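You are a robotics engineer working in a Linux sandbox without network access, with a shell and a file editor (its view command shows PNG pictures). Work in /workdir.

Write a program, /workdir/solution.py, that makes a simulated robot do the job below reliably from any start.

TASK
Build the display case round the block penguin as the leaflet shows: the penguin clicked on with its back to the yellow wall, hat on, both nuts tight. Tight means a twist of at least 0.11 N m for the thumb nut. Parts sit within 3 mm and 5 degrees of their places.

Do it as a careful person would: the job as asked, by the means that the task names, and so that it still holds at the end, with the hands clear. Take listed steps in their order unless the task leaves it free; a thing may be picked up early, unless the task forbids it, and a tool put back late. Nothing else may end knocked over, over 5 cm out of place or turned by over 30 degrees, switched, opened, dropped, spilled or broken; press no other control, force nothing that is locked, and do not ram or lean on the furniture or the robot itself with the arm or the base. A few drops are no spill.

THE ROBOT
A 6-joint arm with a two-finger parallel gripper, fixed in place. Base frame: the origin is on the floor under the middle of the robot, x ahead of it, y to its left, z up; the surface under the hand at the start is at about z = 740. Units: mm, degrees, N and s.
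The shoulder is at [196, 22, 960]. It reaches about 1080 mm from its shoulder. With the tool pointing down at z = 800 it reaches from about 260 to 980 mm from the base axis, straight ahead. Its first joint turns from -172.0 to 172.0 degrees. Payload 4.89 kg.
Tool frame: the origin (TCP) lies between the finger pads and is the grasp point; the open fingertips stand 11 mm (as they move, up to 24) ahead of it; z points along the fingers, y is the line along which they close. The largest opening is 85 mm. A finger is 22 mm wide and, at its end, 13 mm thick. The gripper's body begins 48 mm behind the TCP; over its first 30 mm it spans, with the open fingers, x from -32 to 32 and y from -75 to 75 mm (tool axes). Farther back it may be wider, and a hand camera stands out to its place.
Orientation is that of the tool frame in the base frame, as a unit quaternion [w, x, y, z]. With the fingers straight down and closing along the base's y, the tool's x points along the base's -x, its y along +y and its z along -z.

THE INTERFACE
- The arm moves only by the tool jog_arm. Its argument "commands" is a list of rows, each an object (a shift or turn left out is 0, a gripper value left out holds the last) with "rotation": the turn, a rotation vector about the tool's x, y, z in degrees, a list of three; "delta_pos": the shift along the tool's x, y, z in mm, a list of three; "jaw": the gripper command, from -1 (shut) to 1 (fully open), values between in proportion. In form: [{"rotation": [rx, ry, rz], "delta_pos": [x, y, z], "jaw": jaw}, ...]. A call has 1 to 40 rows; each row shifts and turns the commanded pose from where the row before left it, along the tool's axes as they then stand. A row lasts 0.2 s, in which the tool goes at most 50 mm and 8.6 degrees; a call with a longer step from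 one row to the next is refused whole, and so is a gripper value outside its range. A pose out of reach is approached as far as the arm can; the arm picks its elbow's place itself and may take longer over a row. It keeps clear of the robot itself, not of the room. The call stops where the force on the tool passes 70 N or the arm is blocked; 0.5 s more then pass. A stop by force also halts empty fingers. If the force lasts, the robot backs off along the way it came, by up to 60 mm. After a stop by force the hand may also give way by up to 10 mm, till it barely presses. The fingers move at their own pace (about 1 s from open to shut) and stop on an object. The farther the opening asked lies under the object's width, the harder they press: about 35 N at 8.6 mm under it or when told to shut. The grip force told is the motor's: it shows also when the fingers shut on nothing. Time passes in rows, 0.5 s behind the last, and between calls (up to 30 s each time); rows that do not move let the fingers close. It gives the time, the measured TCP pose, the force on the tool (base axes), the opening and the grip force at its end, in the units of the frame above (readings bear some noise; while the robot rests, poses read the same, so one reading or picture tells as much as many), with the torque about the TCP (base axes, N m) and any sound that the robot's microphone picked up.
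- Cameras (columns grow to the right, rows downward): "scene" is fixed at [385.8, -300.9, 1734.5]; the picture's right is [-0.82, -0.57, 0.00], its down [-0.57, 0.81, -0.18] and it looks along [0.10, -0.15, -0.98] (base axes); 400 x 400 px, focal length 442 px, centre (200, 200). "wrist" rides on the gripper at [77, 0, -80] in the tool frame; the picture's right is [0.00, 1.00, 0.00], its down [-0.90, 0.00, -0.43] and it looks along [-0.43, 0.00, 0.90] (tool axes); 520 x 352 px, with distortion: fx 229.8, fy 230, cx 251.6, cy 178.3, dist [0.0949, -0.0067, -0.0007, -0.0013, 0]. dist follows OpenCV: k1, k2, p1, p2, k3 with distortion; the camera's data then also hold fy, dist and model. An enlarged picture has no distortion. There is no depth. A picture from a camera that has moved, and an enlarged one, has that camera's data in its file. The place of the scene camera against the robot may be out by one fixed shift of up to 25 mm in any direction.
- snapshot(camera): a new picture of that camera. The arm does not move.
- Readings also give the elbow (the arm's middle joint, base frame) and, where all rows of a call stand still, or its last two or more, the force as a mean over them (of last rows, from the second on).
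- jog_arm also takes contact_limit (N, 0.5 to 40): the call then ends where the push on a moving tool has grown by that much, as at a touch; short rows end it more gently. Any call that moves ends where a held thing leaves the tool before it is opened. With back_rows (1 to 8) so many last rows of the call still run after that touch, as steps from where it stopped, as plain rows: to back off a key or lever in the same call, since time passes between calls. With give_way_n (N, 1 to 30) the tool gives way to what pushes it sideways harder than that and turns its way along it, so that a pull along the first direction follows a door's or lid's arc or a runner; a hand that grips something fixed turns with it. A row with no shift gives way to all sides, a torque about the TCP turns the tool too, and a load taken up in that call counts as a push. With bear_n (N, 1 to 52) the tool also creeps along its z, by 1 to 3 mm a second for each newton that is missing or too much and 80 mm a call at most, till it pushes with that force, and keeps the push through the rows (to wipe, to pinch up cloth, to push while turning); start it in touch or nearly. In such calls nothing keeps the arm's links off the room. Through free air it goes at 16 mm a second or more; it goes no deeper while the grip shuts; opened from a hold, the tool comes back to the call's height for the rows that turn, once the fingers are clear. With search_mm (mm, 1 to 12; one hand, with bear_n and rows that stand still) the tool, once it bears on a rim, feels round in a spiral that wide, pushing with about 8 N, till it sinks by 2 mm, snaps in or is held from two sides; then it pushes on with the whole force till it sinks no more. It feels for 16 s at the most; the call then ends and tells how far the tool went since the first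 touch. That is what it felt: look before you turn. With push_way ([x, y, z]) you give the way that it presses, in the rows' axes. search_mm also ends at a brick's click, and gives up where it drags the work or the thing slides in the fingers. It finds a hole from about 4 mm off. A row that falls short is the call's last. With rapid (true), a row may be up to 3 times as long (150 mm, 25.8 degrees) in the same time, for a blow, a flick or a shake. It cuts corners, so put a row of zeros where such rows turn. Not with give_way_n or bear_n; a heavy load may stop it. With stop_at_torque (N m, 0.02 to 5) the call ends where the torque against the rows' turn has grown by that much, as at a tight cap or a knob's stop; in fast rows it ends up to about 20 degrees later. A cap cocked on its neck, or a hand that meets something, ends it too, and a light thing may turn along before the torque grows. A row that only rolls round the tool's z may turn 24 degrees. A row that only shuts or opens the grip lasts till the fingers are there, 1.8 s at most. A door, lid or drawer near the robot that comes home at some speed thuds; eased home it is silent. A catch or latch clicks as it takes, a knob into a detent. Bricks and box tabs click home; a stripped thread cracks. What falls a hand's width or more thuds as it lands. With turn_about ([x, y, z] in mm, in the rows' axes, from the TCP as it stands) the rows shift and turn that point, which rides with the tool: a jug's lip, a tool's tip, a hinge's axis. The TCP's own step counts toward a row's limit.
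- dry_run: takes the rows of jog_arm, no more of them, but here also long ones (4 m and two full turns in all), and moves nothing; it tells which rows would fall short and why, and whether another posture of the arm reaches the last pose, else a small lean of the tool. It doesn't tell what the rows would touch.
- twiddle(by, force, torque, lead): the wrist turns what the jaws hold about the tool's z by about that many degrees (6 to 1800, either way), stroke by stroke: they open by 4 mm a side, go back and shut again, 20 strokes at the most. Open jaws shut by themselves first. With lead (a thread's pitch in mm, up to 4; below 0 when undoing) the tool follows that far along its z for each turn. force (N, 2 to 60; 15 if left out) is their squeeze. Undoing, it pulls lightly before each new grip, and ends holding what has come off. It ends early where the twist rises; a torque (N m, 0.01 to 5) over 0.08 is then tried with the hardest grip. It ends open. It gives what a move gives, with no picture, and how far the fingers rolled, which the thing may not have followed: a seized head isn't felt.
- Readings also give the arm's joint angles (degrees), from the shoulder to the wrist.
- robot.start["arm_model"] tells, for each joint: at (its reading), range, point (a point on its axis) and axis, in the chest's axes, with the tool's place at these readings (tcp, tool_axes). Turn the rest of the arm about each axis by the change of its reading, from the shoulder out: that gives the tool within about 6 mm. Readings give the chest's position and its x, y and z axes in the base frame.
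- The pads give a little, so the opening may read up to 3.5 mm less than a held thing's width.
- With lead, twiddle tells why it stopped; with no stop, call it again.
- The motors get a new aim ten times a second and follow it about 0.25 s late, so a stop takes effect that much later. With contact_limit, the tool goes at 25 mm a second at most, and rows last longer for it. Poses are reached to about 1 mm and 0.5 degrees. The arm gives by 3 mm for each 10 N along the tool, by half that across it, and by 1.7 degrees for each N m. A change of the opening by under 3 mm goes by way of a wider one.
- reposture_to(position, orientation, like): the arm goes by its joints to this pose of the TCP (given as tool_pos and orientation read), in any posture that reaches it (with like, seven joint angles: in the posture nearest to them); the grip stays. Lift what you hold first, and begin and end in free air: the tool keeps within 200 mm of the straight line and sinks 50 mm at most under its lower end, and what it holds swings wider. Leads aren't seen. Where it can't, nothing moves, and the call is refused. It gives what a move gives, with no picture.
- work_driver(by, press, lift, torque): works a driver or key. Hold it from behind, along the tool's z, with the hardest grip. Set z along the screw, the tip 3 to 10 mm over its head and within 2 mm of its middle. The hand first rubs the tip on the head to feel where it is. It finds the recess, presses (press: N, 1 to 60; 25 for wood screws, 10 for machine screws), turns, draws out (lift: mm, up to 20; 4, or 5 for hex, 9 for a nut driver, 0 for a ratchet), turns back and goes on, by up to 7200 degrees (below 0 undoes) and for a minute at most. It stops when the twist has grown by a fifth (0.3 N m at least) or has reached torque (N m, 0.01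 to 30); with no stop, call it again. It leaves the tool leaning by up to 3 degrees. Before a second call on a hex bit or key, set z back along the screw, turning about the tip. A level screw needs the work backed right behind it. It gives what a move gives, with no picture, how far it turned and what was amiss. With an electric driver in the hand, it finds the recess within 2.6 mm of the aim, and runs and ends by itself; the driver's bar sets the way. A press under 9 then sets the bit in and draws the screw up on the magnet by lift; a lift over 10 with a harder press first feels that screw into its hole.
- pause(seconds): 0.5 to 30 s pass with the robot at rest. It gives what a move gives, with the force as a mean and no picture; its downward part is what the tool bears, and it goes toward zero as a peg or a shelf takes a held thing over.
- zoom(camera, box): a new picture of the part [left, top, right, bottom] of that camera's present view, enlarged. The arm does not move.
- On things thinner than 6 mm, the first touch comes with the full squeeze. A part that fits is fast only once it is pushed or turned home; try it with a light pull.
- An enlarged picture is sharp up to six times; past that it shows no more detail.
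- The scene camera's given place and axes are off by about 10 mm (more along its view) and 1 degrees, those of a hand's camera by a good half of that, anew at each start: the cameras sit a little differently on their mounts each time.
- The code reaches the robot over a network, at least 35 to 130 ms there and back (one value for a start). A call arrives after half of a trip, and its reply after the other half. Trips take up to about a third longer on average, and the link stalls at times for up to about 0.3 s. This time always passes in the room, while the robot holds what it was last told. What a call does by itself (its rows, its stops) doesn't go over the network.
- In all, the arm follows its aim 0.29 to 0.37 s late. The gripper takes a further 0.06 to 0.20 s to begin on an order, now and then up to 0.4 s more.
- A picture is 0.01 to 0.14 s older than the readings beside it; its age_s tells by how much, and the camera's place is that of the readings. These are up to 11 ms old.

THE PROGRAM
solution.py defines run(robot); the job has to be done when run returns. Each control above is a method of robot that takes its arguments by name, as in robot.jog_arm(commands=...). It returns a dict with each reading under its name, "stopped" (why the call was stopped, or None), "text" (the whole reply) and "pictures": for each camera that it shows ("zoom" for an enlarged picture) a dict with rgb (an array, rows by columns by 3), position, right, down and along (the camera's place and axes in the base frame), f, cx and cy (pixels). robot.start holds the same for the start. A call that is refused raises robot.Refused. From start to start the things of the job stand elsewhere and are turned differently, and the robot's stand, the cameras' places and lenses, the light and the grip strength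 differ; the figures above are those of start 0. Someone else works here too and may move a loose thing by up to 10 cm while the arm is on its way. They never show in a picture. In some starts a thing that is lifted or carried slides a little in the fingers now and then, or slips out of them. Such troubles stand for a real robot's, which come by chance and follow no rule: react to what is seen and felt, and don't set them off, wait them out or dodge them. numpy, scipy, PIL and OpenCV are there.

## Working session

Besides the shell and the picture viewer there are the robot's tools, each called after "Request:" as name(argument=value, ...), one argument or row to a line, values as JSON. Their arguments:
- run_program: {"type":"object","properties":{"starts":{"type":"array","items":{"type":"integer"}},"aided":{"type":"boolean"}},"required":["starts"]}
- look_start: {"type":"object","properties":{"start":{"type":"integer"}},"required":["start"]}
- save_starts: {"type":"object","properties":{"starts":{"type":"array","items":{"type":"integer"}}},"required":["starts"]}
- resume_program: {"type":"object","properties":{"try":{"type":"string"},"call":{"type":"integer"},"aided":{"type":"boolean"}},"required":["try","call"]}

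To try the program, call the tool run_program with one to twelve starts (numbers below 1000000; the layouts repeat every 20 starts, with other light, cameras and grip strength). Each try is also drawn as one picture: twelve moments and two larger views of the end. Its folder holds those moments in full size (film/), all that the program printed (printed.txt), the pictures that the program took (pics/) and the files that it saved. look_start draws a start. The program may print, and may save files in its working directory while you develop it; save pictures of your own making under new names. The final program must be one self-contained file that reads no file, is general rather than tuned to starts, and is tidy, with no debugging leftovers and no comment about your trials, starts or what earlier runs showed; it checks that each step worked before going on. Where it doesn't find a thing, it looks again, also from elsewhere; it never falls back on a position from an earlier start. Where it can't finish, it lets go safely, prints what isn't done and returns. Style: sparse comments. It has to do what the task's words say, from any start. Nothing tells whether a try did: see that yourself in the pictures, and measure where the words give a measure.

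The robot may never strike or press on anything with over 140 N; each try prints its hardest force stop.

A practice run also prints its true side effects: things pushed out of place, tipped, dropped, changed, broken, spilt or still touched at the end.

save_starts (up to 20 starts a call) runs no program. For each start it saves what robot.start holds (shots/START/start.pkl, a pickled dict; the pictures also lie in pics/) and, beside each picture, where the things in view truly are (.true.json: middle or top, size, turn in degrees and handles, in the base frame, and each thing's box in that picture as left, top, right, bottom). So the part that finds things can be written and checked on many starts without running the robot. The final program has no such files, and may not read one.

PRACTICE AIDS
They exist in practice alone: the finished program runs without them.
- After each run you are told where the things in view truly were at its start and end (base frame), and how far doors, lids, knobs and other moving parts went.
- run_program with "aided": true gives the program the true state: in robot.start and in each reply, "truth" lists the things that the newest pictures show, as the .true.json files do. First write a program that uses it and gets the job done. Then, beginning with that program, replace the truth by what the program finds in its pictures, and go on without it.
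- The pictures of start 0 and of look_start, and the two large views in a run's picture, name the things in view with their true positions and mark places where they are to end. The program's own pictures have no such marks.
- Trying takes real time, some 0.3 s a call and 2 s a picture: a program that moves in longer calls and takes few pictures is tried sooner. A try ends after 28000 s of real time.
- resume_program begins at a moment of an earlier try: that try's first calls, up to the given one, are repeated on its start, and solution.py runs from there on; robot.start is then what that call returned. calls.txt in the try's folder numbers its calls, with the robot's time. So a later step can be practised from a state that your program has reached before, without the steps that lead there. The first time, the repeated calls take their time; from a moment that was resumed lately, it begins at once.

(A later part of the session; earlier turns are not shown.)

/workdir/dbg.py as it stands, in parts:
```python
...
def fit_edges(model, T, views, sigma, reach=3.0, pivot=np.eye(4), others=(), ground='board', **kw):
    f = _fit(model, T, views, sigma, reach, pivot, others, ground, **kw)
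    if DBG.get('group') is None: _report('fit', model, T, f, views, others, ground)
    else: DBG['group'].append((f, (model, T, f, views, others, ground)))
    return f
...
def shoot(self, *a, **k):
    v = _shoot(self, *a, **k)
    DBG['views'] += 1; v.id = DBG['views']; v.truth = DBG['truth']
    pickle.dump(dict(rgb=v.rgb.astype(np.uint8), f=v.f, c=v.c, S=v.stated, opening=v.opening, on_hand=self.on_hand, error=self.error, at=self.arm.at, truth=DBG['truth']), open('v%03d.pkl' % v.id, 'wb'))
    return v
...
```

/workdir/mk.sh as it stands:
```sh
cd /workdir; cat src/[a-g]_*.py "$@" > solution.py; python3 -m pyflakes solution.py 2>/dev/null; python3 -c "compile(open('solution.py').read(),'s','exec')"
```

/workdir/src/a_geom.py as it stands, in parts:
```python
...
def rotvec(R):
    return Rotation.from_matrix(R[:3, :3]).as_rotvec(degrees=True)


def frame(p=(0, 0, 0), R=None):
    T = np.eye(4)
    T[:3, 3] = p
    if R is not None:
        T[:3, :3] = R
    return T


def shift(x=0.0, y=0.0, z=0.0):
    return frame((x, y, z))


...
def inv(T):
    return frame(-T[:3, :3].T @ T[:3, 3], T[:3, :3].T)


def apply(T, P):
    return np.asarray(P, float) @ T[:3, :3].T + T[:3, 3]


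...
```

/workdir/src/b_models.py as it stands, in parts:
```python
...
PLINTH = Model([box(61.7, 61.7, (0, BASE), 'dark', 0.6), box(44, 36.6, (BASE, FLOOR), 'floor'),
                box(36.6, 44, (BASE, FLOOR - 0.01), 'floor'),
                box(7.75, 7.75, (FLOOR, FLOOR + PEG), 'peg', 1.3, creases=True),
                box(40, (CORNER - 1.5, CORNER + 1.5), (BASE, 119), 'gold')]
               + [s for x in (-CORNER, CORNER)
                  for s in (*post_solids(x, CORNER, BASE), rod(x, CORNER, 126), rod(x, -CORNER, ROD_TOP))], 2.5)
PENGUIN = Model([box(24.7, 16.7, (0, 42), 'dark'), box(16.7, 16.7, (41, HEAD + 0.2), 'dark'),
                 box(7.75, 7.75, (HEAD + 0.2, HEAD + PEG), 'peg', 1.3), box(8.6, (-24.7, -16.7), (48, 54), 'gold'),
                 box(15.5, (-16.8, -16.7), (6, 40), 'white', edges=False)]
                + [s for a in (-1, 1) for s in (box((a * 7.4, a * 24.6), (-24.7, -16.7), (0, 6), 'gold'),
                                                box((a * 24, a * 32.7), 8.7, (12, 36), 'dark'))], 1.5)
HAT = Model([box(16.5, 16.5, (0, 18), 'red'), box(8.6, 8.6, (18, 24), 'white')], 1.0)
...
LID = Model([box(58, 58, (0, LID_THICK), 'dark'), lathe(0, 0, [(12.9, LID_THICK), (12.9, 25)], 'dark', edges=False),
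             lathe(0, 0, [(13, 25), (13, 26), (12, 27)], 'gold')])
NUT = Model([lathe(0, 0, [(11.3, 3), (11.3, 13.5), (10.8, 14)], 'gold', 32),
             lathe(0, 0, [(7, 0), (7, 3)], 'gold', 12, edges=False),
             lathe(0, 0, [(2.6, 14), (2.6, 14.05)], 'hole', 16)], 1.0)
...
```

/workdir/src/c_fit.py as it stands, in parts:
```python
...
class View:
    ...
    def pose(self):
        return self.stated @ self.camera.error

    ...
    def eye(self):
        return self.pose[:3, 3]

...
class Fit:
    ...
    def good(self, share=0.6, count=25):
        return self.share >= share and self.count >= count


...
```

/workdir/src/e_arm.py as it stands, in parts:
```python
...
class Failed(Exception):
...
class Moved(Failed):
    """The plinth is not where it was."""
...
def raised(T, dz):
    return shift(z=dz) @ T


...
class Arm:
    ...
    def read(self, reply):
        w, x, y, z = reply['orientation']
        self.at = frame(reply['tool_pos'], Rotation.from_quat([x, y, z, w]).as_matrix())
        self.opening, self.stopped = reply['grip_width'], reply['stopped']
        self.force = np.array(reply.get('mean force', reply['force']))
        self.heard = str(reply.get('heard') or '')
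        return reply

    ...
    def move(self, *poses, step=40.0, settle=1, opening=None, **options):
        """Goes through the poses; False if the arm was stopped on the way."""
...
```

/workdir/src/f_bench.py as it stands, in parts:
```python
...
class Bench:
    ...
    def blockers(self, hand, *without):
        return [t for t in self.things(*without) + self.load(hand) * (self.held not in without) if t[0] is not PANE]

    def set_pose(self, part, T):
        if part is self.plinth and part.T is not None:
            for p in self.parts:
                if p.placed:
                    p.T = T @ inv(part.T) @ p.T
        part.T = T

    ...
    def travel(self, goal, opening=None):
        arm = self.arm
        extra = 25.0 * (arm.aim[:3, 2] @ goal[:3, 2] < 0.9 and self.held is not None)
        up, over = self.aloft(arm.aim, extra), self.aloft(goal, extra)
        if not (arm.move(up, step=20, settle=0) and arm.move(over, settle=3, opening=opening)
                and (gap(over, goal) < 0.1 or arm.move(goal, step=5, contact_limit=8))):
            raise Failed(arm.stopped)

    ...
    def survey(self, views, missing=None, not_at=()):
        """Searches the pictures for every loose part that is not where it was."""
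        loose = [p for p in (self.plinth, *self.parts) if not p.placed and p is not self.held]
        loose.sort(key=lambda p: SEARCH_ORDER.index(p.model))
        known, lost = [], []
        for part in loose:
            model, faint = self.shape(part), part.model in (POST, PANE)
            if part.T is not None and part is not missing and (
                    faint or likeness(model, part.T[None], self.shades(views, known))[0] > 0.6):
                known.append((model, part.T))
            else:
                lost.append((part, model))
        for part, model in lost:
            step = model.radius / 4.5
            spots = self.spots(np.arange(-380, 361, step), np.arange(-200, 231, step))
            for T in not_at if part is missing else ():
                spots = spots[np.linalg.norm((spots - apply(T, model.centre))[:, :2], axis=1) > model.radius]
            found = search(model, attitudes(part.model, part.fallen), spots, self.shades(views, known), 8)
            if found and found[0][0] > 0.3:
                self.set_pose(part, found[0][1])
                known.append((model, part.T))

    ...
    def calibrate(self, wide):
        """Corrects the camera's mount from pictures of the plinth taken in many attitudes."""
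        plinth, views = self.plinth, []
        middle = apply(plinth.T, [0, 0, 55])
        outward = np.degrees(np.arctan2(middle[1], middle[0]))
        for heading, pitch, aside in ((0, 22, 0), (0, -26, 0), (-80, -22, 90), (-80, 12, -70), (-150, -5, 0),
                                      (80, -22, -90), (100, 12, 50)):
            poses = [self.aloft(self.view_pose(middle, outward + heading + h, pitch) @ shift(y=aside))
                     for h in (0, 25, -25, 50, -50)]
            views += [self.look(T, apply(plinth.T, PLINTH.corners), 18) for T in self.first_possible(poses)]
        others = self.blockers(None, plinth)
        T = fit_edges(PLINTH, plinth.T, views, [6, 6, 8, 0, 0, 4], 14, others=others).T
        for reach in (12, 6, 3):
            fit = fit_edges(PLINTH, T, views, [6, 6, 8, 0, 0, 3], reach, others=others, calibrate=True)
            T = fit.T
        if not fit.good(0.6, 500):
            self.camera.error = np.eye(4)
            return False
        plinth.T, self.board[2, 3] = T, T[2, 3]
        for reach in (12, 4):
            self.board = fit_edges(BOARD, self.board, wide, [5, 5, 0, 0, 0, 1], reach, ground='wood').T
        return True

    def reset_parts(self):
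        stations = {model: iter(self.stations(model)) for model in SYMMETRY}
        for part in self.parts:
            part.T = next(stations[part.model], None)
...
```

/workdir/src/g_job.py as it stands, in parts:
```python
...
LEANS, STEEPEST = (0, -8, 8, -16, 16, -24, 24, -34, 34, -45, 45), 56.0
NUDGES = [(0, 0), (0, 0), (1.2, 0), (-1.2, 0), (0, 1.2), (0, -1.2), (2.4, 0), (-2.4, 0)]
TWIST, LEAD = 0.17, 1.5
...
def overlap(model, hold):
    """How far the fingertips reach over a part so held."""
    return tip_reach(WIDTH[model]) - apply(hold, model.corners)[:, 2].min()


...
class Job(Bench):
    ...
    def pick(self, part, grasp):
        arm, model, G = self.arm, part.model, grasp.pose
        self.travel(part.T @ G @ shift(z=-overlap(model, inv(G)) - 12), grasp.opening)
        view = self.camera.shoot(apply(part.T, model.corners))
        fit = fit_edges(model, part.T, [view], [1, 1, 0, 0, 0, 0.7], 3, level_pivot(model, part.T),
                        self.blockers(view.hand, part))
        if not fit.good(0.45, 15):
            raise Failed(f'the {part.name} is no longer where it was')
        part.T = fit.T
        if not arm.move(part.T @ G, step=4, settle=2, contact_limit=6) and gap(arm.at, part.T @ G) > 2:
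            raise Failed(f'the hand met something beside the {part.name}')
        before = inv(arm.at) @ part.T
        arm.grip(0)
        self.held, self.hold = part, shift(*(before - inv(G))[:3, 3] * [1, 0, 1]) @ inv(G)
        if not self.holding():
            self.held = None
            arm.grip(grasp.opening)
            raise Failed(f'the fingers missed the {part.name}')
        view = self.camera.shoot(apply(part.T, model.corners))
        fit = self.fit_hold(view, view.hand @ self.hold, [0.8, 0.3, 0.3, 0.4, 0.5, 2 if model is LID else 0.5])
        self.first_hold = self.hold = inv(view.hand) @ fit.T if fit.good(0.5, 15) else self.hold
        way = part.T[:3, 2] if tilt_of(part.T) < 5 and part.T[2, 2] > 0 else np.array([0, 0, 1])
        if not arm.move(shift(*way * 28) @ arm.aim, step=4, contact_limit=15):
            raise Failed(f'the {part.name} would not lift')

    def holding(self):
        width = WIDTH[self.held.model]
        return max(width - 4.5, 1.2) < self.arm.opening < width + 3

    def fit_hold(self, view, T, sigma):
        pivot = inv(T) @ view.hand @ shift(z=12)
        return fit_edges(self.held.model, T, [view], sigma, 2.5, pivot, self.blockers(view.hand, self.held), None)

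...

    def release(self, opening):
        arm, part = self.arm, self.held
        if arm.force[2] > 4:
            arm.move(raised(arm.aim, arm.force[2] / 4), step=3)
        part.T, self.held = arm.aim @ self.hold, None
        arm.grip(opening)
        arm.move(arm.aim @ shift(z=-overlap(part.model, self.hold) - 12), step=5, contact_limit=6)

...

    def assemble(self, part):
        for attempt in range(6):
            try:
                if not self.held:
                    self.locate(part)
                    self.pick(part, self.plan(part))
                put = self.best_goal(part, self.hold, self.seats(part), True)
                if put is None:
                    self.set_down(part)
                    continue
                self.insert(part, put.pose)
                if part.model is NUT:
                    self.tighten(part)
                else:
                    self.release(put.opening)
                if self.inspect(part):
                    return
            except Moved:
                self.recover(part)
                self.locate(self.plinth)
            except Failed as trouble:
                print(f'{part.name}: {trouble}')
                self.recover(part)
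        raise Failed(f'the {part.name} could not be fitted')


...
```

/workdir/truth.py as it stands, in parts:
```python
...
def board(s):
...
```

```bash
cd /workdir && python3 - <<'EOF'
import re
p='src/f_bench.py';s=open(p).read()
old=s[s.index("        others = self.blockers(None, plinth)\n        T = fit_edges(PLINTH, plinth.T, views"):s.index("        plinth.T, self.board[2, 3] = T, T[2, 3]")]
new='''        others = self.blockers(None, plinth)
        fits = [(fit_edges(PLINTH, plinth.T, [v], [8, 8, 8, 0, 0, 3], 18, others=others), v) for v in views]
        fits = [(fit.T, v) for fit, v in fits if fit.good(0.6, 200)]
        if len(fits) < 4:
            return False
        # each picture shows the plinth displaced by the mount's error, turned as the camera is
        A = np.vstack([np.c_[np.eye(3), -v.pose[:3, :3]] for _, v in fits] + [0.1 * np.eye(6)[3:]])
        x = np.linalg.lstsq(A, np.concatenate([T[:3, 3] for T, _ in fits] + [np.zeros(3)]), rcond=None)[0]
        self.camera.error, T = shift(*x[3:]), frame(x[:3], fits[0][0][:3, :3])
        for reach in (6, 1.5):
            fit = fit_edges(PLINTH, T, [v for _, v in fits], [6, 6, 8, 0, 0, 3], reach, others=others, calibrate=True)
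            T = fit.T
        if not fit.good(0.65, 500):
            self.camera.error = np.eye(4)
            return False
'''
s=s.replace(old,new)
s=s.replace('''            step = model.radius / 4.5
            spots = self.spots(np.arange(-380, 361, step), np.arange(-200, 231, step))
''','''            step, side = model.radius / 4.5, 420 if part.fallen else 335
            spots = self.spots(np.arange(-side, side, step), np.arange(-200, 176, step))
''')
open(p,'w').write(s)

p='src/g_job.py';s=open(p).read()
old=s[s.index("    def fit_hold(self"):s.index("    def release(self")]
new='''    def fit_hold(self, view, T, sigma, reach):
        pivot = inv(T) @ view.hand @ shift(z=8)
        return fit_edges(self.held.model, T, [view], sigma, reach, pivot, self.blockers(view.hand, self.held), None)

    def check_hold(self, view):
        """Finds how the part has slid and swung between the fingers."""
        T = view.hand @ self.first_hold
        starts = [view.hand @ self.hold] + [raised(T, -d) for d in np.arange(4, overlap(self.held.model, self.first_hold), 7)]
        fits = [self.fit_hold(view, starts[0], [0.3, 0.3, 0.5, 0.3, 0.3, 0.3], 1.5)]
        fits += [self.fit_hold(view, T, [1.5, 0.3, 3, 0.4, 3, 0.5], 6) for T in starts]
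        fit = max(fits, key=lambda f: f.count * f.share * (1.1 if f is fits[0] else 1))
        if fit.good(0.4, 12):
            self.hold = inv(view.hand) @ fit.T
        return fit

    # ------------------------------------------------------------ fitting a part

    def observe(self):
        """Takes a picture and brings the held part's and the plinth's poses up to date."""
        part, plinth = self.held, self.plinth
        if not self.holding():
            raise Failed(f'the {part.name} slipped out')
        view = self.camera.shoot(np.vstack([apply(self.arm.at @ self.hold @ U, part.model.corners)
                                            for U in (np.eye(4), shift(z=-12))] + [apply(plinth.T, PLINTH.corners)]))
        self.check_hold(view)
        fit = fit_edges(PLINTH, plinth.T, [view], [1.2, 1.2, 0, 0, 0, 0.8], 3, others=self.blockers(view.hand, plinth))
        if fit.good(0.55, 30):
            self.set_pose(plinth, fit.T)
        elif fit.share < 0.4 and fit.count > 30 * fit.share:
            raise Moved('the plinth has moved')

    def offset(self, place):
        """The held part's pose in the frame of its place on the plinth."""
        return inv(self.plinth.T @ place) @ self.arm.aim @ self.hold

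    def line_up(self, place, height):
        """Brings the held part's lower end over its place."""
        for _ in range(3):
            self.arm.move(raised(self.plinth.T @ place, height) @ inv(self.hold), step=3, settle=3, contact_limit=5)
            self.observe()
            miss = self.offset(place)
            if np.hypot(*miss[:2, 3]) < 0.7 and abs(miss[2, 3] - height) < 3 and np.linalg.norm(rotvec(miss)) < 1.2:
                return

    def sink(self, place, height, limit):
        """Lowers the held part to that height over its place; False if it met something first."""
        depth = self.offset(place)[2, 3] - height
        return self.arm.move(raised(self.arm.aim, -depth), step=5 if depth > 30 else 1.7, contact_limit=limit)

    def enter(self, part, place):
        """Feels the part into its place and presses it home; False if it stands on a rim."""
        arm, clicks = self.arm, part.model in (PENGUIN, HAT)
        if part.model is NUT:
            return not self.sink(place, part.entry - 6, 4)
        if not self.sink(place, part.entry - 7, 4) and self.offset(place)[2, 3] > part.entry - 3.5:
            return False
        for limit in (12, 25, 40) if clicks else (10, 16):
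            if 'snap' in arm.heard:
                return True
            self.sink(place, -2 - limit / 3, limit)
            if not clicks and self.offset(place)[2, 3] < 2.5:
                return True
        if 'snap' in arm.heard:
            return True
        self.observe()
        return self.offset(place)[2, 3] < (1.5 if clicks else 2.5)

    def insert(self, part, goal):
        arm, place = self.arm, inv(self.plinth.T) @ goal
        self.travel(raised(goal, part.entry + 28 + 70 * (part.model is PENGUIN)) @ inv(self.hold))
        self.observe()
        for nudge in NUDGES:
            self.line_up(place @ shift(*nudge), part.entry + 4)
            if self.enter(part, place):
                return
            arm.move(raised(arm.aim, part.entry + 4 - self.offset(place)[2, 3]), step=3, contact_limit=8)
        raise Failed(f'the {part.name} would not go in')

'''
s=s.replace(old,new)
s=s.replace("[0.8, 0.3, 0.3, 0.4, 0.5, 2 if model is LID else 0.5])","[0.8, 0.3, 0.3, 0.4, 0.5, 2 if model is LID else 0.5], 2.5)")
s=s.replace("    def assemble(self, part):\n        for attempt in range(6):","    def assemble(self, part):\n        for attempt in range(3):")
s=s.replace("NUDGES = [(0, 0), (0, 0), (1.2, 0), (-1.2, 0), (0, 1.2), (0, -1.2), (2.4, 0), (-2.4, 0)]","NUDGES = [(0, 0), (0, 0), (1.2, 0), (-1.2, 0), (0, 1.2), (0, -1.2)]")
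open(p,'w').write(s)
EOF
sh mk.sh dbg.py
```

```text
(no output)
```

Request:
run_program(
  starts=[23,26],
  aided=true,
)

```text
start 23: the program ran to its end; ended at 1203 s after 394 calls; force stops 0; side effects: none; picture: runs/018_start23/film.png
truly, at the start (base frame, mm): case plinth middle [637.0, -474.0, 815.0], turned 93.0 degrees; corner post middle [365.0, -496.0, 798.0], turned -135.0 degrees; corner post middle [315.0, -546.0, 798.0], turned -135.0 degrees; acrylic pane middle [636.0, -216.0, 797.0], turned -135.0 degrees; acrylic pane middle [675.0, -256.0, 797.0], turned -135.0 degrees; acrylic pane middle [714.0, -295.0, 797.0], turned -135.0 degrees; case lid middle [427.0, -658.0, 761.0], turned 147.0 degrees; block penguin middle [540.0, -577.0, 786.0], turned 126.0 degrees; red bobble hat middle [452.0, -448.0, 760.0], turned -132.0 degrees; thumb nut middle [500.0, -302.0, 755.0], turned -59.0 degrees; thumb nut middle [424.0, -396.0, 755.0], turned 48.0 degrees; case work board middle [570.0, -434.0, 754.0], turned -135.0 degrees
truly, at the end (base frame, mm): case plinth middle [637.0, -473.0, 815.0], turned 93.0 degrees; case lid middle [638.0, -473.0, 881.0], turned 3.0 degrees; thumb nut middle [681.0, -425.0, 880.0], turned 64.0 degrees; thumb nut middle [685.0, -517.0, 880.0], turned -171.0 degrees; case work board middle [570.0, -434.0, 754.0], turned -135.0 degrees; case leaflet middle [781.0, -632.0, 873.0], turned -138.0 degrees
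The case is built.
cpu 193 wall 1099 pics 117

start 26: the program ran to its end; ended at 1209 s after 401 calls; force stops 0; side effects: none; picture: runs/018_start26/film.png
truly, at the start (base frame, mm): case plinth middle [570.0, -435.0, 815.0], turned -143.0 degrees; corner post middle [354.0, -562.0, 798.0], turned -137.0 degrees; corner post middle [303.0, -609.0, 798.0], turned -137.0 degrees; acrylic pane middle [635.0, -291.0, 797.0], turned -137.0 degrees; acrylic pane middle [672.0, -331.0, 797.0], turned -137.0 degrees; acrylic pane middle [710.0, -372.0, 797.0], turned -137.0 degrees; case lid middle [493.0, -689.0, 761.0], turned 57.0 degrees; block penguin middle [269.0, -657.0, 782.0], turned -49.0 degrees; red bobble hat middle [428.0, -406.0, 758.0], turned 7.0 degrees; thumb nut middle [753.0, -409.0, 755.0], turned -50.0 degrees; thumb nut middle [598.0, -598.0, 755.0], turned -85.0 degrees
truly, at the end (base frame, mm): case plinth middle [570.0, -434.0, 815.0], turned -143.0 degrees; corner post middle [579.0, -370.0, 818.0], turned -53.0 degrees; corner post middle [505.0, -426.0, 818.0], turned -53.0 degrees; acrylic pane middle [543.0, -398.0, 817.0], turned 37.0 degrees; case lid middle [570.0, -434.0, 881.0], turned -144.0 degrees; thumb nut middle [579.0, -370.0, 880.0], turned -35.0 degrees; thumb nut middle [505.0, -425.0, 880.0], turned 113.0 degrees; case work board middle [562.0, -506.0, 754.0], turned -137.0 degrees; case leaflet middle [743.0, -758.0, 873.0], turned -134.0 degrees
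right nut: the right nut is no longer where it was
The case is built.
cpu 193 wall 1110 pics 117
```

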